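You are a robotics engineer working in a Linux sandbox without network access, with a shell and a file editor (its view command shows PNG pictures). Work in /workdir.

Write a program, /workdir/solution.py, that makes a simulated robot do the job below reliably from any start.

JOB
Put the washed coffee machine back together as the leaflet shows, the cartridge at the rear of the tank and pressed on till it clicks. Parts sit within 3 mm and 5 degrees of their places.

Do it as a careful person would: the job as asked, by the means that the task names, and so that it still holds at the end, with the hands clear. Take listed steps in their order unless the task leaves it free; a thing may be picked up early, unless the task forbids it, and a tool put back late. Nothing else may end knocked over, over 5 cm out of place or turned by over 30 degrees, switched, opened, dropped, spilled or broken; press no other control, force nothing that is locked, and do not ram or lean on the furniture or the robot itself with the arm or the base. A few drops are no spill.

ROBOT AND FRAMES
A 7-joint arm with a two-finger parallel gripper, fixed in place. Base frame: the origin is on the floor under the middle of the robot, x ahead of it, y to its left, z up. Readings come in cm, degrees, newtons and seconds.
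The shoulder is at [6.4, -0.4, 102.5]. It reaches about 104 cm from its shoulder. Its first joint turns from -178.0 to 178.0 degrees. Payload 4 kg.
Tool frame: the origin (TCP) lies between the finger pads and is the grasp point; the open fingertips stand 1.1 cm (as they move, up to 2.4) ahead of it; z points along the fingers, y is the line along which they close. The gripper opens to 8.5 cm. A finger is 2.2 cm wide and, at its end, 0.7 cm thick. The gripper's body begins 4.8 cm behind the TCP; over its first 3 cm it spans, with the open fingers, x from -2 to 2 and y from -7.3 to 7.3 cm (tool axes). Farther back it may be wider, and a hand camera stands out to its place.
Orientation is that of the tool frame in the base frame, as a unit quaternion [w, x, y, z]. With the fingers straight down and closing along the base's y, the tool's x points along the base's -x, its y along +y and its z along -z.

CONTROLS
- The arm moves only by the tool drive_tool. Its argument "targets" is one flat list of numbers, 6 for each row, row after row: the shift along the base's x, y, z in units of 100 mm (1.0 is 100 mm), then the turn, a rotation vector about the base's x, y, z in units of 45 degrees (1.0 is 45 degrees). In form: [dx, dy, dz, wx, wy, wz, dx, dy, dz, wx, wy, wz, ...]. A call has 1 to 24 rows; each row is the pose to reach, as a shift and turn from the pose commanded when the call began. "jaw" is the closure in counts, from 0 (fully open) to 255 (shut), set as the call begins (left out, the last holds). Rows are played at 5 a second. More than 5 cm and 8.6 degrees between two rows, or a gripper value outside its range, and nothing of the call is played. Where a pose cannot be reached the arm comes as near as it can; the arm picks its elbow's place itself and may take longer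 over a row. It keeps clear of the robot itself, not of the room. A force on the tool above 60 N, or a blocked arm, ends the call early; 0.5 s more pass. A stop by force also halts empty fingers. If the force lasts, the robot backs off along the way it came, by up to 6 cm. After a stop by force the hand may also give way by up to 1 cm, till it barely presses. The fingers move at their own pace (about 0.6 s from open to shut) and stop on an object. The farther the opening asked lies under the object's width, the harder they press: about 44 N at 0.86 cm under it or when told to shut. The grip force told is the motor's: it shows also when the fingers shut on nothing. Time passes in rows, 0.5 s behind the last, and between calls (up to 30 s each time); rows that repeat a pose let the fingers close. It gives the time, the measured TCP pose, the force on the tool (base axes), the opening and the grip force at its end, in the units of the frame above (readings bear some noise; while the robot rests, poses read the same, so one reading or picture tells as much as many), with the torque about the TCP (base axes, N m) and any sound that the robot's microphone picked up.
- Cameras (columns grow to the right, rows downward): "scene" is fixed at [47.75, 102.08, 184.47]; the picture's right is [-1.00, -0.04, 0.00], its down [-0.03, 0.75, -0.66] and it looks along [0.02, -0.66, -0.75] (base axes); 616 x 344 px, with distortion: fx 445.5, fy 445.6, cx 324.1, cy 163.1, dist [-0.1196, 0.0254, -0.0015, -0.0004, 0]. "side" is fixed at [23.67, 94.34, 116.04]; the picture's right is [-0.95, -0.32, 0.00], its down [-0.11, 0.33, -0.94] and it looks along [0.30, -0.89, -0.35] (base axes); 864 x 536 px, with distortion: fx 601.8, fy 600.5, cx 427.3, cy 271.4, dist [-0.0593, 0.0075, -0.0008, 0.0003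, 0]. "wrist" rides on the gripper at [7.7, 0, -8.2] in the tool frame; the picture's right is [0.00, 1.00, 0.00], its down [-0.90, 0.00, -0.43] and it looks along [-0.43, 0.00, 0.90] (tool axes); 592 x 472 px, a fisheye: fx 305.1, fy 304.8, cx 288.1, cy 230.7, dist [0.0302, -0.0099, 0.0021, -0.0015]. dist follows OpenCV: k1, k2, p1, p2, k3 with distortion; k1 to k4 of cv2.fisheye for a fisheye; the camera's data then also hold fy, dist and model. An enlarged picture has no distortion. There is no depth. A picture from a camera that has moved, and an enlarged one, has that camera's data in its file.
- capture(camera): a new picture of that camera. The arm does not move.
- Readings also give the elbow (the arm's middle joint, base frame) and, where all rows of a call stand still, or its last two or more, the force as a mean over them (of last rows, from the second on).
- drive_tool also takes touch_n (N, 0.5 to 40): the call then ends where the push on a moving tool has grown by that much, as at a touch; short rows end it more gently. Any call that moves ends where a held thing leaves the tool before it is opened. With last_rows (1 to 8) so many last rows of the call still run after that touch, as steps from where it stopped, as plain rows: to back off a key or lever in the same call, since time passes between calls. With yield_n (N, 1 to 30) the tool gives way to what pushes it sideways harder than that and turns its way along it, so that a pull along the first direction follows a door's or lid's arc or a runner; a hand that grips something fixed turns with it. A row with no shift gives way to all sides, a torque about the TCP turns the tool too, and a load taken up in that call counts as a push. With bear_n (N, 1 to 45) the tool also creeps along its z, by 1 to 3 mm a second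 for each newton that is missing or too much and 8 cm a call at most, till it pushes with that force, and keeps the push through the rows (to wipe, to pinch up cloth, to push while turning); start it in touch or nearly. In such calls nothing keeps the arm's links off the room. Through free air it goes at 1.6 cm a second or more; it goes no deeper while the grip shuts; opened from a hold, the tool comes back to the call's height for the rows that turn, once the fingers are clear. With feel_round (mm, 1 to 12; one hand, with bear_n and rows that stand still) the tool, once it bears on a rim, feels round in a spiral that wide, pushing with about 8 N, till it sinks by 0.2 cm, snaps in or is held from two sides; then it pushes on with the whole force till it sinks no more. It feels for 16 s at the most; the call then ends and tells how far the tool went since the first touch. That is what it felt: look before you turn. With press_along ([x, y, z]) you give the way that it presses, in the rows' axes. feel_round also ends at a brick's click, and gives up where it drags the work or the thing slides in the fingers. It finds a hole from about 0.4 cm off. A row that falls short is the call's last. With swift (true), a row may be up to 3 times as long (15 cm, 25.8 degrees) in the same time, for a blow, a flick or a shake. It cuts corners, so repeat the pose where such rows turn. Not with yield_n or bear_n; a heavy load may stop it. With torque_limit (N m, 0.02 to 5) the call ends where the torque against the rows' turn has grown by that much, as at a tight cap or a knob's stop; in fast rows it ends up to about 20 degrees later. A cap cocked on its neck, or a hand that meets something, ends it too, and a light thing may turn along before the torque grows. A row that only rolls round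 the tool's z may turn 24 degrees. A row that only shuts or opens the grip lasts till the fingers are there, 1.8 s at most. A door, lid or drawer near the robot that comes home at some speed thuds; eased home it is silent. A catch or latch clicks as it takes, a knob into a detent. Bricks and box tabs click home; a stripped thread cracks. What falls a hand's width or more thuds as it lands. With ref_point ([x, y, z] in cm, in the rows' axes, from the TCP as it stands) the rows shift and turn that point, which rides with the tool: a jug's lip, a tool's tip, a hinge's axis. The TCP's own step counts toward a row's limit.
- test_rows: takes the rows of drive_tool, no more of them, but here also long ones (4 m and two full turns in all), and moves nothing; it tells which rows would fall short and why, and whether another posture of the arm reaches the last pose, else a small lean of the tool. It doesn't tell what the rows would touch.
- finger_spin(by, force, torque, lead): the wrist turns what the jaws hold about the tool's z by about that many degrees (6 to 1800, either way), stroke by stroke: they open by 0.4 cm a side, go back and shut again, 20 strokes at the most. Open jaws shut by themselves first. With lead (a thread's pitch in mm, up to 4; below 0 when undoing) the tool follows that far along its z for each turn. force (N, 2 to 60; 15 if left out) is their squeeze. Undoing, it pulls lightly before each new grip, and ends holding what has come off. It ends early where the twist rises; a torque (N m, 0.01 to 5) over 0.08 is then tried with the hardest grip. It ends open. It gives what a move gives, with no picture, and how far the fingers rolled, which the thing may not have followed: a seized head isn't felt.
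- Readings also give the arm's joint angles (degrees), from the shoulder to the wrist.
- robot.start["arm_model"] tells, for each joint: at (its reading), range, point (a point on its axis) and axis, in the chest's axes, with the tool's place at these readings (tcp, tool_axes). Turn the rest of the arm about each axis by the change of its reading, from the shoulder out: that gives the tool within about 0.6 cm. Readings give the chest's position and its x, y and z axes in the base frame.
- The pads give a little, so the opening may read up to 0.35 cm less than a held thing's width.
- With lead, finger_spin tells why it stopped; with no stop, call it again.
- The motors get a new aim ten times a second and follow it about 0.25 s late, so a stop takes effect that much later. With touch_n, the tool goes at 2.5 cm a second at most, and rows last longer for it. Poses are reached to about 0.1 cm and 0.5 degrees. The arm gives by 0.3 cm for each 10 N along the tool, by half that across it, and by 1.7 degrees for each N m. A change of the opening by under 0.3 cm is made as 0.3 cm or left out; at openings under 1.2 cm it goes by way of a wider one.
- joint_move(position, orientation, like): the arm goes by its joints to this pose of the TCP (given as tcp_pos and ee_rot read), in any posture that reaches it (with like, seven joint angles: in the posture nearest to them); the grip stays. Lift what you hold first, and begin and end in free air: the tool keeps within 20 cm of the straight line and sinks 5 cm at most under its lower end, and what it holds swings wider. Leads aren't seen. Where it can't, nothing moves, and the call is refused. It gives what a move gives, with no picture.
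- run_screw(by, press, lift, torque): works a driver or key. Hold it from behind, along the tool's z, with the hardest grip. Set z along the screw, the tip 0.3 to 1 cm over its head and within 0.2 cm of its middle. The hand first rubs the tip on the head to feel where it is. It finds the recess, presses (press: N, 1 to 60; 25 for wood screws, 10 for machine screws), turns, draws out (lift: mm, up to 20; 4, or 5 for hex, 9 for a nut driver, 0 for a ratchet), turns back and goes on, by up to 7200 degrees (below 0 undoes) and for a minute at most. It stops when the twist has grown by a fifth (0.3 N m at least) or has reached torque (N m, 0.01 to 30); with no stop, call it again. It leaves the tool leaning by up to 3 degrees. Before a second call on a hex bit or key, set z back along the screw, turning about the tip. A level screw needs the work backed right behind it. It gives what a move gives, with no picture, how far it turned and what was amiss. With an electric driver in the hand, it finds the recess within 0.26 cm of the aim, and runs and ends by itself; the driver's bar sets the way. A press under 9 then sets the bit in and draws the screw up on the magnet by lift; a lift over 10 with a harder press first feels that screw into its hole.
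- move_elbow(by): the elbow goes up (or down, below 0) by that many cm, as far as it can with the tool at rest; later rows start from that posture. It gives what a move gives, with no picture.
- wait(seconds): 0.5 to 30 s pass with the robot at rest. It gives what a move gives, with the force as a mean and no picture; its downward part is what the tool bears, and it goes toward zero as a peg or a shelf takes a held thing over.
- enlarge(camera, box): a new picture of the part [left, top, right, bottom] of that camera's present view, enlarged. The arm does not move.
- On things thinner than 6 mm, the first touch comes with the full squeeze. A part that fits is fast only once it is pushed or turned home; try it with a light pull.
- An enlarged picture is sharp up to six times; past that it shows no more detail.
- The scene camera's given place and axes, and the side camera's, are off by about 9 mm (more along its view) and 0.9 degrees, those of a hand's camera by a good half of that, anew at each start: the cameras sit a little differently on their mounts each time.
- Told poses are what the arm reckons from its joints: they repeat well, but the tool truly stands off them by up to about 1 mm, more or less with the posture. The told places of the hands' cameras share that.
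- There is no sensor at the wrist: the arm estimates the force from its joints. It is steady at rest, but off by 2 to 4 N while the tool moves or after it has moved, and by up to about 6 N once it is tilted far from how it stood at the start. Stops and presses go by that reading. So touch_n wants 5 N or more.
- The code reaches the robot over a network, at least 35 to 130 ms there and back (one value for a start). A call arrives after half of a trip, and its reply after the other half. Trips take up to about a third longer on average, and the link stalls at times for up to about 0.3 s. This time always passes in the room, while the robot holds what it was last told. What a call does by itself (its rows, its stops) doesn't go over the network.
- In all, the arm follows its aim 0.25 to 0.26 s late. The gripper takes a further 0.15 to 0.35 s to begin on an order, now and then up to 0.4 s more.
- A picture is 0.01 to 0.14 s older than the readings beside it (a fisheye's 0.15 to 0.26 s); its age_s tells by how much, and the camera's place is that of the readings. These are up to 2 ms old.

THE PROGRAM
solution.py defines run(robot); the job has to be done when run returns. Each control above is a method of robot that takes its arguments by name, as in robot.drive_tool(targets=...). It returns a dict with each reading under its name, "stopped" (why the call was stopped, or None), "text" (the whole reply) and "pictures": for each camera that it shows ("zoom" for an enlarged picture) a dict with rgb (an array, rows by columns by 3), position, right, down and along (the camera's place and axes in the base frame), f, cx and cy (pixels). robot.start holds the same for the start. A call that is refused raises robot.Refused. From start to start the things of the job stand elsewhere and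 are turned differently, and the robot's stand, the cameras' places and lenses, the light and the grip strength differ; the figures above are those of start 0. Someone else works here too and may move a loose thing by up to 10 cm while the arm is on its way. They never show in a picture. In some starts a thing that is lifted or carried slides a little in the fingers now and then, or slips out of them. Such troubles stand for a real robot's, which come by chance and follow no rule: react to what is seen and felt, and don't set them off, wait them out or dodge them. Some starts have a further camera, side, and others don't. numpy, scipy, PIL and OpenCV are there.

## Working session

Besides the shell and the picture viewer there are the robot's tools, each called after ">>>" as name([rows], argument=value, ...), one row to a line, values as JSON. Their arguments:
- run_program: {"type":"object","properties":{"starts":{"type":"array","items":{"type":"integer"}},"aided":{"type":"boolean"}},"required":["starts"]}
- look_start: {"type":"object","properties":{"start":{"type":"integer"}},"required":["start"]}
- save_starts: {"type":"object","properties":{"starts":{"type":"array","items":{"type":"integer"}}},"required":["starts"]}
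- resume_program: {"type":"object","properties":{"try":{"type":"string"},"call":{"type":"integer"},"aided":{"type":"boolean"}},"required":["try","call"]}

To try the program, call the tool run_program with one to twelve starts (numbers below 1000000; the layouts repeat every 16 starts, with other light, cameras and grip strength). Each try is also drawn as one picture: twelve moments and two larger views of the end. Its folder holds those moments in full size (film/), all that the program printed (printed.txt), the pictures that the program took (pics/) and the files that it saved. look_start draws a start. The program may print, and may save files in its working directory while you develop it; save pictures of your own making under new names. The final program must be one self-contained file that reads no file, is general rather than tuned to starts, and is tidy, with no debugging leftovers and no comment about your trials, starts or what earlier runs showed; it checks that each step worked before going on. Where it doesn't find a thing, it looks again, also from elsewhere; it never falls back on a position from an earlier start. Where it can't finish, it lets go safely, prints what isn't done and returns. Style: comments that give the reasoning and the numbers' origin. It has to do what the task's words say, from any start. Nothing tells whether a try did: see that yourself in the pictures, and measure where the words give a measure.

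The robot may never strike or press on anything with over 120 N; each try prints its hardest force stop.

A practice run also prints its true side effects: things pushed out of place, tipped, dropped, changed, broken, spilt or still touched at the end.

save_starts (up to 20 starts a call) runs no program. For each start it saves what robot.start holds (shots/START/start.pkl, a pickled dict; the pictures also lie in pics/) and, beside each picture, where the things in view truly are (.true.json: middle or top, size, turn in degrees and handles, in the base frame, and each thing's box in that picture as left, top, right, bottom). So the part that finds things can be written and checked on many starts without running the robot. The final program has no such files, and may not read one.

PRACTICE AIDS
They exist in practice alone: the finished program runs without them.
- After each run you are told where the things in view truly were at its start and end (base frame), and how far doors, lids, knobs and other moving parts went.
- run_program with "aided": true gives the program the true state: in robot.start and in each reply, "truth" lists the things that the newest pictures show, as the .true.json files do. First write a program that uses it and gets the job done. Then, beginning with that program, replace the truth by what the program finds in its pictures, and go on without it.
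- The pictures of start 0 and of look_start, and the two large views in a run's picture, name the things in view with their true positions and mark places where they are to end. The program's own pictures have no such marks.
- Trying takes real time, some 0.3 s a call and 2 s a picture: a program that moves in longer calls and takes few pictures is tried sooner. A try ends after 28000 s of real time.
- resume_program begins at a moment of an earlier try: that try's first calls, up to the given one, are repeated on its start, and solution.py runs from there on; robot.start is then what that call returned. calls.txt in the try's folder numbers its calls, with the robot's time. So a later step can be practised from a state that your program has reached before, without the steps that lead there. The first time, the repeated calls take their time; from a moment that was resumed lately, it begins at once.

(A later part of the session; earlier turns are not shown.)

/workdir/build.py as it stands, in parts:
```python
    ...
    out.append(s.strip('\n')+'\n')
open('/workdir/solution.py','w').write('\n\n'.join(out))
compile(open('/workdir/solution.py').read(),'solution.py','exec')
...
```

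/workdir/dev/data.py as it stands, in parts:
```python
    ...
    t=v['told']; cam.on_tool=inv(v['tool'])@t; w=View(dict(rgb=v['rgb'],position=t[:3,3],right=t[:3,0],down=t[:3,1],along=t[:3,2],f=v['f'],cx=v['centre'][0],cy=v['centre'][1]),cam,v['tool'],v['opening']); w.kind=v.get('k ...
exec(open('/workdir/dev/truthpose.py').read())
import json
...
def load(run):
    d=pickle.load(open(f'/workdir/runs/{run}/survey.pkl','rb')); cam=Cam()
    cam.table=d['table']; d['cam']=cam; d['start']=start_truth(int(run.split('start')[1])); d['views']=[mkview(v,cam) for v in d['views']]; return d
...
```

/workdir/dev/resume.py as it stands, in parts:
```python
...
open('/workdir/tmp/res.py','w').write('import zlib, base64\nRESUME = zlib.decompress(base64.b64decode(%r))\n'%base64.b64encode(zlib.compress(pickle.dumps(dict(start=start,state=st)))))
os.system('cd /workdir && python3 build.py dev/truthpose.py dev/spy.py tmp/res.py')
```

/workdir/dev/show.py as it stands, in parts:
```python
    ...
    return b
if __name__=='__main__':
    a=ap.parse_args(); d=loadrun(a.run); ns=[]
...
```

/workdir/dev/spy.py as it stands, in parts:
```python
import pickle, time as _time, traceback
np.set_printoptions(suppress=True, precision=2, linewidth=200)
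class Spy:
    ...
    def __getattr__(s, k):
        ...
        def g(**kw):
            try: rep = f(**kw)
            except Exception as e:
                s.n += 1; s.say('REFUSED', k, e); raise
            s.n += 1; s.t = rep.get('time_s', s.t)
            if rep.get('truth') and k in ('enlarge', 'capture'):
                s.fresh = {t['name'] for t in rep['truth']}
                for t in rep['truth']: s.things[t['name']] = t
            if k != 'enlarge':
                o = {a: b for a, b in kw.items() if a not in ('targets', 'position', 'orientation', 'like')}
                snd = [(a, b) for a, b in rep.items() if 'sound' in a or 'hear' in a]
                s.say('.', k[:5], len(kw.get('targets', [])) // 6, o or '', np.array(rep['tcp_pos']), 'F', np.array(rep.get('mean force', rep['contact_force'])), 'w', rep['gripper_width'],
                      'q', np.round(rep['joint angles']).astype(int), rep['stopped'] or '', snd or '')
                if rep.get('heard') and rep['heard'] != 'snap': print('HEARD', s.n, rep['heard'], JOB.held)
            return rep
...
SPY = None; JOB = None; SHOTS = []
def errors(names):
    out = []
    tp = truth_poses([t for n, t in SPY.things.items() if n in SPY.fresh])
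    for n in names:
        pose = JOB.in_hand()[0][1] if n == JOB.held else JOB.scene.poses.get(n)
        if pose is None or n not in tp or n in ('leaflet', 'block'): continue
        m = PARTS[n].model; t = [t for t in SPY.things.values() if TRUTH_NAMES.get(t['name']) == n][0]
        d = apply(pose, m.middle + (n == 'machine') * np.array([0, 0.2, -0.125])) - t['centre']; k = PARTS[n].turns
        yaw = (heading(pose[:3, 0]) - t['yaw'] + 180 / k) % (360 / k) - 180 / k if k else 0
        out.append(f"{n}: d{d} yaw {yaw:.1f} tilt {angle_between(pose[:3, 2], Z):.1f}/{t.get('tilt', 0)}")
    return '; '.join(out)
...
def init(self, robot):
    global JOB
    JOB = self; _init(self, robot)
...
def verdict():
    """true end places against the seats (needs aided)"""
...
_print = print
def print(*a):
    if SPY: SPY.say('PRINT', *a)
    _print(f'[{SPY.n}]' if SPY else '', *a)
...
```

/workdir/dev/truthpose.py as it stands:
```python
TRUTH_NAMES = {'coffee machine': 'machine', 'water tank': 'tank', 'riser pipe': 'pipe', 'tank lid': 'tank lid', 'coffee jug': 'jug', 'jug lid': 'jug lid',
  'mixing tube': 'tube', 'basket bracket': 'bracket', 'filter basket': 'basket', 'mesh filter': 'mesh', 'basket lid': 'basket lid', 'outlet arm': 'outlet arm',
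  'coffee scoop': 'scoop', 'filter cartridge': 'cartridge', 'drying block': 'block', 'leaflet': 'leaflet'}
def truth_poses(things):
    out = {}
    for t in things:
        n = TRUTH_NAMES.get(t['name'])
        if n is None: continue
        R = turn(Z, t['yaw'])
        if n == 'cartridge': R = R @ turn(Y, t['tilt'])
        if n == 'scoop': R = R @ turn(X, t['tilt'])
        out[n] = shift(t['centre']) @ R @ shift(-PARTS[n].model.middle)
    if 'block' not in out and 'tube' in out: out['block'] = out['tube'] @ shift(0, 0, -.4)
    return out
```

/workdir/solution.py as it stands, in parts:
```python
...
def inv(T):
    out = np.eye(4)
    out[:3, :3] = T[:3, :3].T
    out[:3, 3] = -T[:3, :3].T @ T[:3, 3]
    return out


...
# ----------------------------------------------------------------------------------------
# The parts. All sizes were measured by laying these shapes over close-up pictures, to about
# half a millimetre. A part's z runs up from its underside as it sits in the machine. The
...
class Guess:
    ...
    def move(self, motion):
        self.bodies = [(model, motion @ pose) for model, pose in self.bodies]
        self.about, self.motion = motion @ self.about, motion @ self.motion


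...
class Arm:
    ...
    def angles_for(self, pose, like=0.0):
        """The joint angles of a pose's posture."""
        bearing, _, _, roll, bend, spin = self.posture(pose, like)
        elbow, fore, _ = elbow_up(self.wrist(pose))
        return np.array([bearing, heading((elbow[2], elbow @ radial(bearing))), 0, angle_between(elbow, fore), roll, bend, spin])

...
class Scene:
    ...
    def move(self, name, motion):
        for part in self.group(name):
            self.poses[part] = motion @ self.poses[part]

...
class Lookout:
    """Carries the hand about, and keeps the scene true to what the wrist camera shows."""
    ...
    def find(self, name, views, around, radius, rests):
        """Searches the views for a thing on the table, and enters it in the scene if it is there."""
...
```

>>> run_program(starts=[0,1,3,5,6,7,9,13], aided=true)

```text
start 0: the program crashed; ended at 0 s after 1 calls; force stops 0; side effects: none; picture: runs/014_start0/film.png
truly, at the start (base frame, cm): coffee machine middle [64.1, 0.5, 82.5], turned -98.0 degrees; water tank middle [76.9, 21.0, 79.0], turned -115.0 degrees; riser pipe middle [48.5, 34.5, 80.2], turned -90.0 degrees; tank lid middle [66.4, 38.0, 75.2], turned -22.0 degrees; coffee jug middle [72.1, -21.6, 78.0], turned -87.0 degrees; jug lid middle [70.1, -44.0, 75.1], turned -160.0 degrees; mixing tube middle [48.5, 27.5, 78.6], turned -90.0 degrees; basket bracket middle [44.3, -12.1, 75.4], turned 141.0 degrees; filter basket middle [46.5, -34.7, 77.0], turned 117.0 degrees; mesh filter middle [60.3, -22.6, 76.3], turned 79.0 degrees; basket lid middle [59.0, -33.5, 75.8], turned -90.0 degrees; outlet arm middle [48.2, 7.6, 75.2], turned 88.0 degrees; coffee scoop middle [53.7, 46.4,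 74.9], turned -43.0 degrees; filter cartridge middle [57.3, 23.6, 75.3], turned 75.0 degrees; drying block middle [48.5, 27.5, 75.6], turned -90.0 degrees
truly, at the end (base frame, cm): coffee machine middle [64.1, 0.5, 82.5], turned -98.0 degrees; water tank middle [76.9, 21.0, 79.0], turned -115.0 degrees; riser pipe middle [48.5, 34.5, 80.2], turned -90.0 degrees; tank lid middle [66.4, 38.0, 75.2], turned -22.0 degrees; coffee jug middle [72.1, -21.6, 78.0], turned -87.0 degrees; jug lid middle [70.1, -44.0, 75.1], turned -160.0 degrees; mixing tube middle [48.5, 27.5, 78.6], turned -90.0 degrees; basket bracket middle [44.3, -12.1, 75.4], turned 141.0 degrees; filter basket middle [46.5, -34.7, 77.0], turned 117.0 degrees; mesh filter middle [60.3, -22.6, 76.3], turned 79.0 degrees; basket lid middle [59.0, -33.5, 75.8], turned -90.0 degrees; outlet arm middle [48.2, 7.6, 75.2], turned 88.0 degrees; coffee scoop middle [53.7, 46.4, 74.9], turned -43.0 degrees; filter cartridge middle [57.3, 23.6, 75.3], turned 75.0 degrees; drying block middle [48.5, 27.5, 75.6], turned -90.0 degrees
Traceback (most recent call last):
  File "solution.py", line 2272, in run
    _run(SPY)
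    ~~~~^^^^^
  File "solution.py", line 2132, in run
    job.work()
    ~~~~~~~~^^
  File "solution.py", line 2107, in work
    if not self.step():
           ~~~~~~~~~^^
  File "solution.py", line 2068, in step
    self.survey()
    ~~~~~~~~~~~^^
  File "solution.py", line 2201, in g
    SPY.say('>', name, *[x for x in a if isinstance(x, str)]); SPY.depth += 1; t = _time.process_time()
    ~~~~~~~^^^^^^^^^^^^^^^^^^^^^^^^^^^^^^^^^^^^^^^^^^^^^^^^^^
  File "solution.py", line 2163, in say
    print(f'[{s.n:4d} {s.t:6.1f}]', ' ' * s.depth + ' '.join(str(x) for x in a), file=s.log, flush=True)
    ~~~~~^^^^^^^^^^^^^^^^^^^^^^^^^^^^^^^^^^^^^^^^^^^^^^^^^^^^^^^^^^^^^^^^^^^^^^^^^^^^^^^^^^^^^^^^^^^^^^^
TypeError: print() got an unexpected keyword argument 'file'

During handling of the above exception, another exception occurred:

Traceback (most recent call last):
  File "solution.py", line 2274, in run
    SPY.say(traceback.format_exc()); print(traceback.format_exc()[-700:])
    ~~~~~~~^^^^^^^^^^^^^^^^^^^^^^^^
  File "solution.py", line 2163, in say
    print(f'[{s.n:4d} {s.t:6.1f}]', ' ' * s.depth + ' '.join(str(x) for x in a), file=s.log, flush=True)
    ~~~~~^^^^^^^^^^^^^^^^^^^^^^^^^^^^^^^^^^^^^^^^^^^^^^^^^^^^^^^^^^^^^^^^^^^^^^^^^^^^^^^^^^^^^^^^^^^^^^^
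TypeError: print() got an unexpected keyword argument 'file'

During handling of the above exception, another exception occurred:

Traceback (most recent call last):
  File "solution.py", line 2278, in run
    print(verdict()); print('calls', SPY.n, 'time', SPY.t, 'cpu', round(_time.process_time()))
          ~~~~~~~^^
  File "solution.py", line 2247, in verdict
    for cam in ('wrist', 'scene'): SPY.capture(camera=cam)
                                   ~~~~~~~~~~~^^^^^^^^^^^^
  File "solution.py", line 2177, in g
    s.say('.', k[:5], len(kw.get('targets', [])) // 6, o or '', np.array(rep['tcp_pos']), 'F', np.array(rep.get('mean force', rep['contact_force'])), 'w', rep['gripper_width'],
                                                                         ~~~^^^^^^^^^^^
KeyError: 'tcp_pos'

start 1: the program crashed; ended at 0 s after 1 calls; force stops 0; side effects: none; picture: runs/014_start1/film.png
truly, at the start (base frame, cm): coffee machine middle [68.8, 2.3, 82.5], turned -96.0 degrees; water tank middle [67.3, 22.6, 79.0], turned -90.0 degrees; riser pipe middle [53.5, 34.5, 80.2], turned -90.0 degrees; tank lid middle [81.0, 28.3, 75.2], turned 31.0 degrees; coffee jug middle [74.2, -25.2, 78.0], turned -87.0 degrees; jug lid middle [74.7, -41.6, 75.1], turned -76.0 degrees; mixing tube middle [53.5, 27.5, 78.6], turned -90.0 degrees; basket bracket middle [50.4, -11.5, 75.4], turned 165.0 degrees; filter basket middle [50.9, -25.0, 77.0], turned -78.0 degrees; mesh filter middle [63.7, -18.9, 76.3], turned -89.0 degrees; basket lid middle [55.7, -39.3, 75.8], turned 5.0 degrees; outlet arm middle [53.9, 4.6, 75.2], turned 107.0 degrees; coffee scoop middle [57.6, 35.6, 74.9], turned 17.0 degrees; filter cartridge middle [62.8, 41.8, 75.3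], turned 93.0 degrees; drying block middle [53.5, 27.5, 75.6], turned -90.0 degrees
truly, at the end (base frame, cm): coffee machine middle [68.8, 2.3, 82.5], turned -96.0 degrees; water tank middle [67.3, 22.6, 79.0], turned -90.0 degrees; riser pipe middle [53.5, 34.5, 80.2], turned -90.0 degrees; tank lid middle [81.0, 28.3, 75.2], turned 31.0 degrees; coffee jug middle [74.2, -25.2, 78.0], turned -87.0 degrees; jug lid middle [74.7, -41.6, 75.1], turned -76.0 degrees; mixing tube middle [53.5, 27.5, 78.6], turned -90.0 degrees; basket bracket middle [50.4, -11.5, 75.4], turned 165.0 degrees; filter basket middle [50.9, -25.0, 77.0], turned -78.0 degrees; mesh filter middle [63.7, -18.9, 76.3], turned -89.0 degrees; basket lid middle [55.7, -39.3, 75.8], turned 5.0 degrees; outlet arm middle [53.9, 4.6, 75.2], turned 107.0 degrees; coffee scoop middle [57.6, 35.6, 74.9], turned 17.0 degrees; filter cartridge middle [62.8, 41.8, 75.3], turned 93.0 degrees; drying block middle [53.5, 27.5, 75.6], turned -90.0 degrees
Traceback (most recent call last):
  File "solution.py", line 2272, in run
    _run(SPY)
    ~~~~^^^^^
  File "solution.py", line 2132, in run
    job.work()
    ~~~~~~~~^^
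  File "solution.py", line 2107, in work
    if not self.step():
           ~~~~~~~~~^^
  File "solution.py", line 2068, in step
    self.survey()
    ~~~~~~~~~~~^^
  File "solution.py", line 2201, in g
    SPY.say('>', name, *[x for x in a if isinstance(x, str)]); SPY.depth += 1; t = _time.process_time()
    ~~~~~~~^^^^^^^^^^^^^^^^^^^^^^^^^^^^^^^^^^^^^^^^^^^^^^^^^^
  File "solution.py", line 2163, in say
    print(f'[{s.n:4d} {s.t:6.1f}]', ' ' * s.depth + ' '.join(str(x) for x in a), file=s.log, flush=True)
    ~~~~~^^^^^^^^^^^^^^^^^^^^^^^^^^^^^^^^^^^^^^^^^^^^^^^^^^^^^^^^^^^^^^^^^^^^^^^^^^^^^^^^^^^^^^^^^^^^^^^
TypeError: print() got an unexpected keyword argument 'file'

During handling of the above exception, another exception occurred:

Traceback (most recent call last):
  File "solution.py", line 2274, in run
    SPY.say(traceback.format_exc()); print(traceback.format_exc()[-700:])
    ~~~~~~~^^^^^^^^^^^^^^^^^^^^^^^^
  File "solution.py", line 2163, in say
    print(f'[{s.n:4d} {s.t:6.1f}]', ' ' * s.depth + ' '.join(str(x) for x in a), file=s.log, flush=True)
    ~~~~~^^^^^^^^^^^^^^^^^^^^^^^^^^^^^^^^^^^^^^^^^^^^^^^^^^^^^^^^^^^^^^^^^^^^^^^^^^^^^^^^^^^^^^^^^^^^^^^
TypeError: print() got an unexpected keyword argument 'file'

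During handling of the above exception, another exception occurred:

Traceback (most recent call last):
  File "solution.py", line 2278, in run
    print(verdict()); print('calls', SPY.n, 'time', SPY.t, 'cpu', round(_time.process_time()))
          ~~~~~~~^^
  File "solution.py", line 2247, in verdict
    for cam in ('wrist', 'scene'): SPY.capture(camera=cam)
                                   ~~~~~~~~~~~^^^^^^^^^^^^
  File "solution.py", line 2177, in g
    s.say('.', k[:5], len(kw.get('targets', [])) // 6, o or '', np.array(rep['tcp_pos']), 'F', np.array(rep.get('mean force', rep['contact_force'])), 'w', rep['gripper_width'],
                                                                         ~~~^^^^^^^^^^^
KeyError: 'tcp_pos'

start 3: the program crashed; ended at 0 s after 1 calls; force stops 0; side effects: none; picture: runs/014_start3/film.png
truly, at the start (base frame, cm): coffee machine middle [69.2, 29.6, 82.5], turned -41.0 degrees; water tank middle [58.2, 47.9, 79.0], turned -60.0 degrees; riser pipe middle [29.5, 34.4, 80.2], turned -49.0 degrees; tank lid middle [47.3, 55.0, 75.2], turned -109.0 degrees; coffee jug middle [86.3, 11.6, 78.0], turned -52.0 degrees; jug lid middle [98.2, 5.9, 75.1], turned 136.0 degrees; mixing tube middle [34.2, 29.2, 78.6], turned -49.0 degrees; basket bracket middle [60.1, 4.7, 75.4], turned -45.0 degrees; filter basket middle [71.7, -7.2, 77.0], turned -40.0 degrees; mesh filter middle [67.1, 11.3, 76.3], turned -46.0 degrees; basket lid middle [88.8, -10.7, 75.8], turned -68.0 degrees; outlet arm middle [52.6, 21.8, 75.2], turned -41.0 degrees; coffee scoop middle [47.2, 11.9, 74.9], turned -31.0 degrees; filter cartridge middle [46.2, 39.3, 75.3], turned 59.0 degrees; drying block middle [34.2, 29.2, 75.6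], turned -49.0 degrees
truly, at the end (base frame, cm): coffee machine middle [69.2, 29.6, 82.5], turned -41.0 degrees; water tank middle [58.2, 47.9, 79.0], turned -60.0 degrees; riser pipe middle [29.5, 34.4, 80.2], turned -49.0 degrees; tank lid middle [47.3, 55.0, 75.2], turned -109.0 degrees; coffee jug middle [86.3, 11.6, 78.0], turned -52.0 degrees; jug lid middle [98.2, 5.9, 75.1], turned 136.0 degrees; mixing tube middle [34.2, 29.2, 78.6], turned -49.0 degrees; basket bracket middle [60.1, 4.7, 75.4], turned -45.0 degrees; filter basket middle [71.7, -7.2, 77.0], turned -40.0 degrees; mesh filter middle [67.1, 11.3, 76.3], turned -46.0 degrees; basket lid middle [88.8, -10.7, 75.8], turned -68.0 degrees; outlet arm middle [52.6, 21.8, 75.2], turned -41.0 degrees; coffee scoop middle [47.2, 11.9, 74.9], turned -31.0 degrees; filter cartridge middle [46.2, 39.3, 75.3], turned 59.0 degrees; drying block middle [34.2, 29.2, 75.6], turned -49.0 degrees
Traceback (most recent call last):
  File "solution.py", line 2272, in run
    _run(SPY)
    ~~~~^^^^^
  File "solution.py", line 2132, in run
    job.work()
    ~~~~~~~~^^
  File "solution.py", line 2107, in work
    if not self.step():
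           ~~~~~~~~~^^
  File "solution.py", line 2068, in step
    self.survey()
    ~~~~~~~~~~~^^
  File "solution.py", line 2201, in g
    SPY.say('>', name, *[x for x in a if isinstance(x, str)]); SPY.depth += 1; t = _time.process_time()
    ~~~~~~~^^^^^^^^^^^^^^^^^^^^^^^^^^^^^^^^^^^^^^^^^^^^^^^^^^
  File "solution.py", line 2163, in say
    print(f'[{s.n:4d} {s.t:6.1f}]', ' ' * s.depth + ' '.join(str(x) for x in a), file=s.log, flush=True)
    ~~~~~^^^^^^^^^^^^^^^^^^^^^^^^^^^^^^^^^^^^^^^^^^^^^^^^^^^^^^^^^^^^^^^^^^^^^^^^^^^^^^^^^^^^^^^^^^^^^^^
TypeError: print() got an unexpected keyword argument 'file'

During handling of the above exception, another exception occurred:

Traceback (most recent call last):
  File "solution.py", line 2274, in run
    SPY.say(traceback.format_exc()); print(traceback.format_exc()[-700:])
    ~~~~~~~^^^^^^^^^^^^^^^^^^^^^^^^
  File "solution.py", line 2163, in say
    print(f'[{s.n:4d} {s.t:6.1f}]', ' ' * s.depth + ' '.join(str(x) for x in a), file=s.log, flush=True)
    ~~~~~^^^^^^^^^^^^^^^^^^^^^^^^^^^^^^^^^^^^^^^^^^^^^^^^^^^^^^^^^^^^^^^^^^^^^^^^^^^^^^^^^^^^^^^^^^^^^^^
TypeError: print() got an unexpected keyword argument 'file'

During handling of the above exception, another exception occurred:

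Traceback (most recent call last):
  File "solution.py", line 2278, in run
    print(verdict()); print('calls', SPY.n, 'time', SPY.t, 'cpu', round(_time.process_time()))
          ~~~~~~~^^
  File "solution.py", line 2247, in verdict
    for cam in ('wrist', 'scene'): SPY.capture(camera=cam)
                                   ~~~~~~~~~~~^^^^^^^^^^^^
  File "solution.py", line 2177, in g
    s.say('.', k[:5], len(kw.get('targets', [])) // 6, o or '', np.array(rep['tcp_pos']), 'F', np.array(rep.get('mean force', rep['contact_force'])), 'w', rep['gripper_width'],
                                                                         ~~~^^^^^^^^^^^
KeyError: 'tcp_pos'

start 5: the program crashed; ended at 0 s after 1 calls; force stops 0; side effects: none; picture: runs/014_start5/film.png
truly, at the start (base frame, cm): coffee machine middle [54.5, 1.5, 82.5], turned -90.0 degrees; water tank middle [61.8, 20.2, 79.0], turned 82.0 degrees; riser pipe middle [36.3, 34.7, 80.2], turned -93.0 degrees; tank lid middle [68.9, 32.3, 75.2], turned 2.0 degrees; coffee jug middle [62.4, -20.2, 78.0], turned -93.0 degrees; jug lid middle [62.5, -33.7, 75.1], turned -101.0 degrees; mixing tube middle [36.0, 27.7, 78.6], turned -93.0 degrees; basket bracket middle [41.3, -12.5, 75.4], turned -87.0 degrees; filter basket middle [37.2, -38.5, 77.0], turned 11.0 degrees; mesh filter middle [67.1, -47.3, 76.3], turned -128.0 degrees; basket lid middle [49.9, -28.6, 75.8], turned -77.0 degrees; outlet arm middle [37.9, 6.5, 75.2], turned -15.0 degrees; coffee scoop middle [66.6, 3.0, 74.9], turned 23.0 degrees; filter cartridge middle [46.9, 23.0, 75.3], turned 79.0 degrees; drying block middle [36.0, 27.7, 75.6], turned -93.0 degrees
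truly, at the end (base frame, cm): coffee machine middle [54.5, 1.5, 82.5], turned -90.0 degrees; water tank middle [61.8, 20.2, 79.0], turned 82.0 degrees; riser pipe middle [36.3, 34.7, 80.2], turned -93.0 degrees; tank lid middle [68.9, 32.3, 75.2], turned 2.0 degrees; coffee jug middle [62.4, -20.2, 78.0], turned -93.0 degrees; jug lid middle [62.5, -33.7, 75.1], turned -101.0 degrees; mixing tube middle [36.0, 27.7, 78.6], turned -93.0 degrees; basket bracket middle [41.3, -12.5, 75.4], turned -87.0 degrees; filter basket middle [37.2, -38.5, 77.0], turned 11.0 degrees; mesh filter middle [67.1, -47.3, 76.3], turned -128.0 degrees; basket lid middle [49.9, -28.6, 75.8], turned -77.0 degrees; outlet arm middle [37.9, 6.5, 75.2], turned -15.0 degrees; coffee scoop middle [66.6, 3.0, 74.9], turned 23.0 degrees; filter cartridge middle [46.9, 23.0, 75.3], turned 79.0 degrees; drying block middle [36.0, 27.7, 75.6], turned -93.0 degrees
Traceback (most recent call last):
  File "solution.py", line 2272, in run
    _run(SPY)
    ~~~~^^^^^
  File "solution.py", line 2132, in run
    job.work()
    ~~~~~~~~^^
  File "solution.py", line 2107, in work
    if not self.step():
           ~~~~~~~~~^^
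  File "solution.py", line 2068, in step
    self.survey()
    ~~~~~~~~~~~^^
  File "solution.py", line 2201, in g
    SPY.say('>', name, *[x for x in a if isinstance(x, str)]); SPY.depth += 1; t = _time.process_time()
    ~~~~~~~^^^^^^^^^^^^^^^^^^^^^^^^^^^^^^^^^^^^^^^^^^^^^^^^^^
  File "solution.py", line 2163, in say
    print(f'[{s.n:4d} {s.t:6.1f}]', ' ' * s.depth + ' '.join(str(x) for x in a), file=s.log, flush=True)
    ~~~~~^^^^^^^^^^^^^^^^^^^^^^^^^^^^^^^^^^^^^^^^^^^^^^^^^^^^^^^^^^^^^^^^^^^^^^^^^^^^^^^^^^^^^^^^^^^^^^^
TypeError: print() got an unexpected keyword argument 'file'

During handling of the above exception, another exception occurred:

Traceback (most recent call last):
  File "solution.py", line 2274, in run
    SPY.say(traceback.format_exc()); print(traceback.format_exc()[-700:])
    ~~~~~~~^^^^^^^^^^^^^^^^^^^^^^^^
  File "solution.py", line 2163, in say
    print(f'[{s.n:4d} {s.t:6.1f}]', ' ' * s.depth + ' '.join(str(x) for x in a), file=s.log, flush=True)
    ~~~~~^^^^^^^^^^^^^^^^^^^^^^^^^^^^^^^^^^^^^^^^^^^^^^^^^^^^^^^^^^^^^^^^^^^^^^^^^^^^^^^^^^^^^^^^^^^^^^^
TypeError: print() got an unexpected keyword argument 'file'

During handling of the above exception, another exception occurred:

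Traceback (most recent call last):
  File "solution.py", line 2278, in run
    print(verdict()); print('calls', SPY.n, 'time', SPY.t, 'cpu', round(_time.process_time()))
          ~~~~~~~^^
  File "solution.py", line 2247, in verdict
    for cam in ('wrist', 'scene'): SPY.capture(camera=cam)
                                   ~~~~~~~~~~~^^^^^^^^^^^^
  File "solution.py", line 2177, in g
    s.say('.', k[:5], len(kw.get('targets', [])) // 6, o or '', np.array(rep['tcp_pos']), 'F', np.array(rep.get('mean force', rep['contact_force'])), 'w', rep['gripper_width'],
                                                                         ~~~^^^^^^^^^^^
KeyError: 'tcp_pos'

start 6: the program crashed; ended at 0 s after 1 calls; force stops 0; side effects: none; picture: runs/014_start6/film.png
truly, at the start (base frame, cm): coffee machine middle [67.3, 10.4, 82.5], turned 92.0 degrees; water tank middle [83.9, 12.6, 79.0], turned -13.0 degrees; riser pipe middle [49.9, 41.8, 80.2], turned -96.0 degrees; tank lid middle [86.4, 30.0, 75.2], turned -83.0 degrees; coffee jug middle [75.8, -11.3, 78.0], turned -78.0 degrees; jug lid middle [67.5, -42.5, 75.1], turned -105.0 degrees; mixing tube middle [49.2, 34.8, 78.6], turned -96.0 degrees; basket bracket middle [54.0, -11.6, 75.4], turned -92.0 degrees; filter basket middle [49.6, -31.3, 77.0], turned 144.0 degrees; mesh filter middle [64.2, -9.7, 76.3], turned 85.0 degrees; basket lid middle [67.5, -25.7, 75.8], turned 170.0 degrees; outlet arm middle [51.5, 10.4, 75.2], turned -134.0 degrees; coffee scoop middle [54.0, 20.8, 74.9], turned -62.0 degrees; filter cartridge middle [64.7, 35.7, 75.3], turned 75.0 degrees
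truly, at the end (base frame, cm): coffee machine middle [67.3, 10.4, 82.5], turned 92.0 degrees; water tank middle [83.9, 12.6, 79.0], turned -13.0 degrees; riser pipe middle [49.9, 41.8, 80.2], turned -96.0 degrees; tank lid middle [86.4, 30.0, 75.2], turned -83.0 degrees; coffee jug middle [75.8, -11.3, 78.0], turned -78.0 degrees; jug lid middle [67.5, -42.5, 75.1], turned -105.0 degrees; mixing tube middle [49.2, 34.8, 78.6], turned -96.0 degrees; basket bracket middle [54.0, -11.6, 75.4], turned -92.0 degrees; filter basket middle [49.6, -31.3, 77.0], turned 144.0 degrees; mesh filter middle [64.2, -9.7, 76.3], turned 85.0 degrees; basket lid middle [67.5, -25.7, 75.8], turned 170.0 degrees; outlet arm middle [51.5, 10.4, 75.2], turned -134.0 degrees; coffee scoop middle [54.0, 20.8, 74.9], turned -62.0 degrees; filter cartridge middle [64.7, 35.7, 75.3], turned 75.0 degrees
Traceback (most recent call last):
  File "solution.py", line 2272, in run
    _run(SPY)
    ~~~~^^^^^
  File "solution.py", line 2132, in run
    job.work()
    ~~~~~~~~^^
  File "solution.py", line 2107, in work
    if not self.step():
           ~~~~~~~~~^^
  File "solution.py", line 2068, in step
    self.survey()
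    ~~~~~~~~~~~^^
  File "solution.py", line 2201, in g
    SPY.say('>', name, *[x for x in a if isinstance(x, str)]); SPY.depth += 1; t = _time.process_time()
    ~~~~~~~^^^^^^^^^^^^^^^^^^^^^^^^^^^^^^^^^^^^^^^^^^^^^^^^^^
  File "solution.py", line 2163, in say
    print(f'[{s.n:4d} {s.t:6.1f}]', ' ' * s.depth + ' '.join(str(x) for x in a), file=s.log, flush=True)
    ~~~~~^^^^^^^^^^^^^^^^^^^^^^^^^^^^^^^^^^^^^^^^^^^^^^^^^^^^^^^^^^^^^^^^^^^^^^^^^^^^^^^^^^^^^^^^^^^^^^^
TypeError: print() got an unexpected keyword argument 'file'

During handling of the above exception, another exception occurred:

Traceback (most recent call last):
  File "solution.py", line 2274, in run
    SPY.say(traceback.format_exc()); print(traceback.format_exc()[-700:])
    ~~~~~~~^^^^^^^^^^^^^^^^^^^^^^^^
  File "solution.py", line 2163, in say
    print(f'[{s.n:4d} {s.t:6.1f}]', ' ' * s.depth + ' '.join(str(x) for x in a), file=s.log, flush=True)
    ~~~~~^^^^^^^^^^^^^^^^^^^^^^^^^^^^^^^^^^^^^^^^^^^^^^^^^^^^^^^^^^^^^^^^^^^^^^^^^^^^^^^^^^^^^^^^^^^^^^^
TypeError: print() got an unexpected keyword argument 'file'

During handling of the above exception, another exception occurred:

Traceback (most recent call last):
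  File "solution.py", line 2278, in run
    print(verdict()); print('calls', SPY.n, 'time', SPY.t, 'cpu', round(_time.process_time()))
          ~~~~~~~^^
  File "solution.py", line 2247, in verdict
    for cam in ('wrist', 'scene'): SPY.capture(camera=cam)
                                   ~~~~~~~~~~~^^^^^^^^^^^^
  File "solution.py", line 2177, in g
    s.say('.', k[:5], len(kw.get('targets', [])) // 6, o or '', np.array(rep['tcp_pos']), 'F', np.array(rep.get('mean force', rep['contact_force'])), 'w', rep['gripper_width'],
                                                                         ~~~^^^^^^^^^^^
KeyError: 'tcp_pos'

start 7: the program crashed; ended at 0 s after 1 calls; force stops 0; side effects: none; picture: runs/014_start7/film.png
truly, at the start (base frame, cm): coffee machine middle [50.3, 38.7, 82.5], turned -34.0 degrees; water tank middle [40.1, 59.4, 79.0], turned -155.0 degrees; riser pipe middle [15.1, 52.1, 80.2], turned -46.0 degrees; tank lid middle [27.6, 74.7, 75.2], turned 67.0 degrees; coffee jug middle [75.7, 29.1, 78.0], turned -43.0 degrees; jug lid middle [87.2, 16.7, 75.1], turned 92.0 degrees; mixing tube middle [20.0, 47.0, 78.6], turned -46.0 degrees; basket bracket middle [47.7, 16.2, 75.4], turned -49.0 degrees; filter basket middle [57.8, 2.3, 77.0], turned 85.0 degrees; mesh filter middle [64.9, 22.6, 76.3], turned 127.0 degrees; basket lid middle [74.7, 7.5, 75.8], turned -110.0 degrees; outlet arm middle [31.0, 27.3, 75.2], turned 137.0 degrees; coffee scoop middle [33.8, 31.9, 74.9], turned -133.0 degrees; filter cartridge middle [21.9, 58.7, 75.3], turned -112.0 degrees; drying block middle [20.0, 47.0, 75.6], turned -46.0 degrees
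truly, at the end (base frame, cm): coffee machine middle [50.3, 38.7, 82.5], turned -34.0 degrees; water tank middle [40.1, 59.4, 79.0], turned -155.0 degrees; riser pipe middle [15.1, 52.1, 80.2], turned -46.0 degrees; tank lid middle [27.6, 74.7, 75.2], turned 67.0 degrees; coffee jug middle [75.7, 29.1, 78.0], turned -43.0 degrees; jug lid middle [87.2, 16.7, 75.1], turned 92.0 degrees; mixing tube middle [20.0, 47.0, 78.6], turned -46.0 degrees; basket bracket middle [47.7, 16.2, 75.4], turned -49.0 degrees; filter basket middle [57.8, 2.3, 77.0], turned 85.0 degrees; mesh filter middle [64.9, 22.6, 76.3], turned 127.0 degrees; basket lid middle [74.7, 7.5, 75.8], turned -110.0 degrees; outlet arm middle [31.0, 27.3, 75.2], turned 137.0 degrees; coffee scoop middle [33.8, 31.9, 74.9], turned -133.0 degrees; filter cartridge middle [21.9, 58.7, 75.3], turned -112.0 degrees; drying block middle [20.0, 47.0, 75.6], turned -46.0 degrees
Traceback (most recent call last):
  File "solution.py", line 2272, in run
    _run(SPY)
    ~~~~^^^^^
  File "solution.py", line 2132, in run
    job.work()
    ~~~~~~~~^^
  File "solution.py", line 2107, in work
    if not self.step():
           ~~~~~~~~~^^
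  File "solution.py", line 2068, in step
    self.survey()
    ~~~~~~~~~~~^^
  File "solution.py", line 2201, in g
    SPY.say('>', name, *[x for x in a if isinstance(x, str)]); SPY.depth += 1; t = _time.process_time()
    ~~~~~~~^^^^^^^^^^^^^^^^^^^^^^^^^^^^^^^^^^^^^^^^^^^^^^^^^^
  File "solution.py", line 2163, in say
    print(f'[{s.n:4d} {s.t:6.1f}]', ' ' * s.depth + ' '.join(str(x) for x in a), file=s.log, flush=True)
    ~~~~~^^^^^^^^^^^^^^^^^^^^^^^^^^^^^^^^^^^^^^^^^^^^^^^^^^^^^^^^^^^^^^^^^^^^^^^^^^^^^^^^^^^^^^^^^^^^^^^
TypeError: print() got an unexpected keyword argument 'file'

During handling of the above exception, another exception occurred:

Traceback (most recent call last):
  File "solution.py", line 2274, in run
    SPY.say(traceback.format_exc()); print(traceback.format_exc()[-700:])
    ~~~~~~~^^^^^^^^^^^^^^^^^^^^^^^^
  File "solution.py", line 2163, in say
    print(f'[{s.n:4d} {s.t:6.1f}]', ' ' * s.depth + ' '.join(str(x) for x in a), file=s.log, flush=True)
    ~~~~~^^^^^^^^^^^^^^^^^^^^^^^^^^^^^^^^^^^^^^^^^^^^^^^^^^^^^^^^^^^^^^^^^^^^^^^^^^^^^^^^^^^^^^^^^^^^^^^
TypeError: print() got an unexpected keyword argument 'file'

During handling of the above exception, another exception occurred:

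Traceback (most recent call last):
  File "solution.py", line 2278, in run
    print(verdict()); print('calls', SPY.n, 'time', SPY.t, 'cpu', round(_time.process_time()))
          ~~~~~~~^^
  File "solution.py", line 2247, in verdict
    for cam in ('wrist', 'scene'): SPY.capture(camera=cam)
                                   ~~~~~~~~~~~^^^^^^^^^^^^
  File "solution.py", line 2177, in g
    s.say('.', k[:5], len(kw.get('targets', [])) // 6, o or '', np.array(rep['tcp_pos']), 'F', np.array(rep.get('mean force', rep['contact_force'])), 'w', rep['gripper_width'],
                                                                         ~~~^^^^^^^^^^^
KeyError: 'tcp_pos'

start 9: the program crashed; ended at 0 s after 1 calls; force stops 0; side effects: none; picture: runs/014_start9/film.png
truly, at the start (base frame, cm): coffee machine middle [64.0, 2.1, 82.5], turned -80.0 degrees; water tank middle [63.4, 24.7, 79.0], turned 97.0 degrees; riser pipe middle [51.1, 34.0, 80.2], turned -89.0 degrees; tank lid middle [62.8, 35.5, 75.2], turned -61.0 degrees; coffee jug middle [72.3, -24.5, 78.0], turned 74.0 degrees; jug lid middle [52.4, -46.1, 75.1], turned -46.0 degrees; mixing tube middle [51.2, 27.0, 78.6], turned -89.0 degrees; basket bracket middle [47.6, -12.8, 75.4], turned -91.0 degrees; filter basket middle [46.1, -28.9, 77.0], turned -10.0 degrees; mesh filter middle [48.2, 7.4, 76.3], turned 147.0 degrees; basket lid middle [59.3, -30.9, 75.8], turned 94.0 degrees; outlet arm middle [42.8, 36.7, 75.2], turned 92.0 degrees; coffee scoop middle [76.3, 25.1, 74.9], turned 96.0 degrees; filter cartridge middle [61.1, 47.0, 75.3], turned -154.0 degrees
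truly, at the end (base frame, cm): coffee machine middle [64.0, 2.1, 82.5], turned -80.0 degrees; water tank middle [63.4, 24.7, 79.0], turned 97.0 degrees; riser pipe middle [51.1, 34.0, 80.2], turned -89.0 degrees; tank lid middle [62.8, 35.5, 75.2], turned -61.0 degrees; coffee jug middle [72.3, -24.5, 78.0], turned 74.0 degrees; jug lid middle [52.4, -46.1, 75.1], turned -46.0 degrees; mixing tube middle [51.2, 27.0, 78.6], turned -89.0 degrees; basket bracket middle [47.6, -12.8, 75.4], turned -91.0 degrees; filter basket middle [46.1, -28.9, 77.0], turned -10.0 degrees; mesh filter middle [48.2, 7.4, 76.3], turned 147.0 degrees; basket lid middle [59.3, -30.9, 75.8], turned 94.0 degrees; outlet arm middle [42.8, 36.7, 75.2], turned 92.0 degrees; coffee scoop middle [76.3, 25.1, 74.9], turned 96.0 degrees; filter cartridge middle [61.1, 47.0, 75.3], turned -154.0 degrees
Traceback (most recent call last):
  File "solution.py", line 2272, in run
    _run(SPY)
    ~~~~^^^^^
  File "solution.py", line 2132, in run
    job.work()
    ~~~~~~~~^^
  File "solution.py", line 2107, in work
    if not self.step():
           ~~~~~~~~~^^
  File "solution.py", line 2068, in step
    self.survey()
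    ~~~~~~~~~~~^^
  File "solution.py", line 2201, in g
    SPY.say('>', name, *[x for x in a if isinstance(x, str)]); SPY.depth += 1; t = _time.process_time()
    ~~~~~~~^^^^^^^^^^^^^^^^^^^^^^^^^^^^^^^^^^^^^^^^^^^^^^^^^^
  File "solution.py", line 2163, in say
    print(f'[{s.n:4d} {s.t:6.1f}]', ' ' * s.depth + ' '.join(str(x) for x in a), file=s.log, flush=True)
    ~~~~~^^^^^^^^^^^^^^^^^^^^^^^^^^^^^^^^^^^^^^^^^^^^^^^^^^^^^^^^^^^^^^^^^^^^^^^^^^^^^^^^^^^^^^^^^^^^^^^
TypeError: print() got an unexpected keyword argument 'file'

During handling of the above exception, another exception occurred:

Traceback (most recent call last):
  File "solution.py", line 2274, in run
    SPY.say(traceback.format_exc()); print(traceback.format_exc()[-700:])
    ~~~~~~~^^^^^^^^^^^^^^^^^^^^^^^^
  File "solution.py", line 2163, in say
    print(f'[{s.n:4d} {s.t:6.1f}]', ' ' * s.depth + ' '.join(str(x) for x in a), file=s.log, flush=True)
    ~~~~~^^^^^^^^^^^^^^^^^^^^^^^^^^^^^^^^^^^^^^^^^^^^^^^^^^^^^^^^^^^^^^^^^^^^^^^^^^^^^^^^^^^^^^^^^^^^^^^
TypeError: print() got an unexpected keyword argument 'file'

During handling of the above exception, another exception occurred:

Traceback (most recent call last):
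  File "solution.py", line 2278, in run
    print(verdict()); print('calls', SPY.n, 'time', SPY.t, 'cpu', round(_time.process_time()))
          ~~~~~~~^^
  File "solution.py", line 2247, in verdict
    for cam in ('wrist', 'scene'): SPY.capture(camera=cam)
                                   ~~~~~~~~~~~^^^^^^^^^^^^
  File "solution.py", line 2177, in g
    s.say('.', k[:5], len(kw.get('targets', [])) // 6, o or '', np.array(rep['tcp_pos']), 'F', np.array(rep.get('mean force', rep['contact_force'])), 'w', rep['gripper_width'],
                                                                         ~~~^^^^^^^^^^^
KeyError: 'tcp_pos'

start 13: the program crashed; ended at 0 s after 1 calls; force stops 0; side effects: none; picture: runs/014_start13/film.png
truly, at the start (base frame, cm): coffee machine middle [67.3, 0.5, 82.5], turned -91.0 degrees; water tank middle [66.3, 19.5, 79.0], turned -74.0 degrees; riser pipe middle [49.3, 29.8, 80.2], turned -81.0 degrees; tank lid middle [53.2, 3.8, 75.2], turned 150.0 degrees; coffee jug middle [79.6, -21.8, 78.0], turned 171.0 degrees; jug lid middle [76.7, -43.4, 75.1], turned 121.0 degrees; mixing tube middle [50.3, 22.9, 78.6], turned -81.0 degrees; basket bracket middle [52.4, -11.7, 75.4], turned -92.0 degrees; filter basket middle [52.9, -26.2, 77.0], turned -81.0 degrees; mesh filter middle [64.2, -22.4, 76.3], turned -95.0 degrees; basket lid middle [62.1, -42.0, 75.8], turned -143.0 degrees; outlet arm middle [78.1, 26.6, 75.2], turned 112.0 degrees; coffee scoop middle [79.3, 7.9, 74.9], turned -45.0 degrees; filter cartridge middle [60.4, 46.3, 75.3], turned -41.0 degrees; drying block middle [50.3, 22.9, 75.6], turned -81.0 degrees
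truly, at the end (base frame, cm): coffee machine middle [67.3, 0.5, 82.5], turned -91.0 degrees; water tank middle [66.3, 19.5, 79.0], turned -74.0 degrees; riser pipe middle [49.3, 29.8, 80.2], turned -81.0 degrees; tank lid middle [53.2, 3.8, 75.2], turned 150.0 degrees; coffee jug middle [79.6, -21.8, 78.0], turned 171.0 degrees; jug lid middle [76.7, -43.4, 75.1], turned 121.0 degrees; mixing tube middle [50.3, 22.9, 78.6], turned -81.0 degrees; basket bracket middle [52.4, -11.7, 75.4], turned -92.0 degrees; filter basket middle [52.9, -26.2, 77.0], turned -81.0 degrees; mesh filter middle [64.2, -22.4, 76.3], turned -95.0 degrees; basket lid middle [62.1, -42.0, 75.8], turned -143.0 degrees; outlet arm middle [78.1, 26.6, 75.2], turned 112.0 degrees; coffee scoop middle [79.3, 7.9, 74.9], turned -45.0 degrees; filter cartridge middle [60.4, 46.3, 75.3], turned -41.0 degrees; drying block middle [50.3, 22.9, 75.6], turned -81.0 degrees
Traceback (most recent call last):
  File "solution.py", line 2272, in run
    _run(SPY)
    ~~~~^^^^^
  File "solution.py", line 2132, in run
    job.work()
    ~~~~~~~~^^
  File "solution.py", line 2107, in work
    if not self.step():
           ~~~~~~~~~^^
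  File "solution.py", line 2068, in step
    self.survey()
    ~~~~~~~~~~~^^
  File "solution.py", line 2201, in g
    SPY.say('>', name, *[x for x in a if isinstance(x, str)]); SPY.depth += 1; t = _time.process_time()
    ~~~~~~~^^^^^^^^^^^^^^^^^^^^^^^^^^^^^^^^^^^^^^^^^^^^^^^^^^
  File "solution.py", line 2163, in say
    print(f'[{s.n:4d} {s.t:6.1f}]', ' ' * s.depth + ' '.join(str(x) for x in a), file=s.log, flush=True)
    ~~~~~^^^^^^^^^^^^^^^^^^^^^^^^^^^^^^^^^^^^^^^^^^^^^^^^^^^^^^^^^^^^^^^^^^^^^^^^^^^^^^^^^^^^^^^^^^^^^^^
TypeError: print() got an unexpected keyword argument 'file'

During handling of the above exception, another exception occurred:

Traceback (most recent call last):
  File "solution.py", line 2274, in run
    SPY.say(traceback.format_exc()); print(traceback.format_exc()[-700:])
    ~~~~~~~^^^^^^^^^^^^^^^^^^^^^^^^
  File "solution.py", line 2163, in say
    print(f'[{s.n:4d} {s.t:6.1f}]', ' ' * s.depth + ' '.join(str(x) for x in a), file=s.log, flush=True)
    ~~~~~^^^^^^^^^^^^^^^^^^^^^^^^^^^^^^^^^^^^^^^^^^^^^^^^^^^^^^^^^^^^^^^^^^^^^^^^^^^^^^^^^^^^^^^^^^^^^^^
TypeError: print() got an unexpected keyword argument 'file'

During handling of the above exception, another exception occurred:

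Traceback (most recent call last):
  File "solution.py", line 2278, in run
    print(verdict()); print('calls', SPY.n, 'time', SPY.t, 'cpu', round(_time.process_time()))
          ~~~~~~~^^
  File "solution.py", line 2247, in verdict
    for cam in ('wrist', 'scene'): SPY.capture(camera=cam)
                                   ~~~~~~~~~~~^^^^^^^^^^^^
  File "solution.py", line 2177, in g
    s.say('.', k[:5], len(kw.get('targets', [])) // 6, o or '', np.array(rep['tcp_pos']), 'F', np.array(rep.get('mean force', rep['contact_force'])), 'w', rep['gripper_width'],
                                                                         ~~~^^^^^^^^^^^
KeyError: 'tcp_pos'
```

```bash
cd /workdir && python3 - <<'E'
def sub(f, a, b, n=1):
    s=open(f).read(); assert s.count(a)>=1, (f,a); open(f,'w').write(s.replace(a,b) if n==0 else s.replace(a,b,n))
f='dev/spy.py'
sub(f,"        print(f'[{s.n:4d}","        _print(f'[{s.n:4d}")
sub(f,"if k != 'enlarge':","if k not in ('enlarge', 'capture'):")
sub(f,"        print(verdict()); print('calls', SPY.n,","        try: print(verdict())\n        except Exception as e: print('verdict', repr(e))\n        print('calls', SPY.n,")
sub(f,"print(traceback.format_exc()[-700:])","print(traceback.format_exc()[-400:])")
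E
cat > dev/mock.py <<'E'
"""mock.py START [fail..] : runs solution.py (dev or final) against a kinematic mock with perfect sight"""
import sys, os, pickle, json, glob, numpy as np, time
from scipy.spatial.transform import Rotation as R
os.makedirs(f'/workdir/tmp/mock{sys.argv[1]}', exist_ok=True); os.chdir(f'/workdir/tmp/mock{sys.argv[1]}')
src = open('/workdir/solution.py').read(); G = {'__name__': 'sol'}
patch = '''
def fit(views, guesses, others, *a, **k):
    for g in guesses: g.support, g.count = 0.8, 300
def _find(self, name, views, around, radius, rests):
    if name not in TRUE: return False
    self.scene.move(name, TRUE[name] @ inv(self.scene.poses.setdefault(name, TRUE[name]))); self.lost.pop(name, None); return True
Lookout.find = _find
Lookout.tell_ends = lambda self, name: self.ends_told.add(name)
'''
i = src.find('import pickle, time as _time'); src = src + patch if i < 0 else src[:i] + patch + src[i:]
exec(compile(src, 'solution.py', 'exec'), G); exec(open('/workdir/dev/truthpose.py').read(), G)
n = int(sys.argv[1]); th = {}
for f in glob.glob(f'/workdir/shots/{n}/pics/*.true.json'):
    for t in json.load(open(f))['things']: th[t['name']] = t
G['TRUE'] = G['truth_poses'](th.values())
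jobs = []; init = G['Job'].__init__
def init2(s, r): jobs.append(s); init(s, r)
G['Job'].__init__ = init2
class Robot:
    class Refused(Exception): pass
    def __init__(s):
        s.start = pickle.load(open(f'/workdir/shots/{n}/start.pkl', 'rb')); s.p = np.array(s.start['tcp_pos'], float); s.r = R.from_quat(np.roll(s.start['ee_rot'], -1))
        s.w = 8.5; s.q = s.start['joint angles']; s.t = 0; s.calls = 0; s.pics = 0
    def pose(s): T = np.eye(4); T[:3, :3] = s.r.as_matrix(); T[:3, 3] = s.p; return T
    def reply(s, **k):
        s.calls += 1
        return dict(time_s=s.t, tcp_pos=list(s.p), ee_rot=list(np.roll(s.r.as_quat(), 1)), contact_force=[0, 0, 0], gripper_width=s.w, stopped=None, text='', **{'joint angles': list(s.q)}, **k)
    def drive_tool(s, targets, jaw=None, **o):
        rows = np.reshape(targets, (-1, 6)); assert 1 <= len(rows) <= 24; d = np.diff(np.vstack([np.zeros(6), rows]), axis=0)
        assert np.linalg.norm(d[:, :3], axis=1).max() <= .5 and np.linalg.norm(d[:, 3:], axis=1).max() * 45 <= 8.6, d
        s.p = s.p + rows[-1, :3] * 10; s.r = R.from_rotvec(rows[-1, 3:] * 45, degrees=True) * s.r; s.t += .5 + .2 * len(rows)
        if np.abs(rows).max() > 0: s.q = jobs[0].arm.angles_for(s.pose(), s.q[4])
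        if jaw is not None:
            s.w = 8.5 * (1 - jaw / 255); fr = sys._getframe()
            while fr and fr.f_code.co_name not in ('grasp', 'let_go', 'travel'): fr = fr.f_back
            if fr and fr.f_code.co_name == 'grasp': s.w = fr.f_locals['width']
        return s.reply(**({'heard': 'snap'} if o.get('bear_n', 0) > 20 else {}))
    def joint_move(s, position, orientation, like):
        s.p = np.array(position); s.r = R.from_quat(np.roll(orientation, -1)); s.q = like; s.t += 4; return s.reply()
    def capture(s, camera): return {}
    def enlarge(s, camera, box):
        T = s.pose() @ jobs[0].camera.on_tool; w = s.start['pictures']['wrist']; k = 592 / (box[2] - box[0]); s.pics += 1
        return dict(pictures=dict(zoom=dict(rgb=np.zeros((592, 592, 3), np.uint8), position=T[:3, 3], right=T[:3, 0], down=T[:3, 1], along=T[:3, 2], f=w['f'] * k * .8, cx=(w['cx'] - box[0]) * k, cy=(w['cy'] - box[1]) * k)))
rb = Robot(); t = time.time(); G['run'](rb); print(n, 'calls', rb.calls, 'pics', rb.pics, 'sim', round(rb.t), 'real', round(time.time() - t))
E
./dv && (timeout 500 python3 dev/mock.py 0 > /tmp/m0 2>&1 & timeout 500 python3 dev/mock.py 3 > /tmp/m1 2>&1; wait; tail -n 15 /tmp/m0 /tmp/m1)
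```

```text
2262 lines
==> /tmp/m0 <==
[438] The coffee machine is together again.
[438] 
[438] calls 438 time 685.9000000000002 cpu 37
0 calls 301 pics 137 sim 686 real 37

==> /tmp/m1 <==
[435] The coffee machine is together again.
[435] 
[435] calls 435 time 684.3000000000001 cpu 37
3 calls 299 pics 136 sim 684 real 36
```

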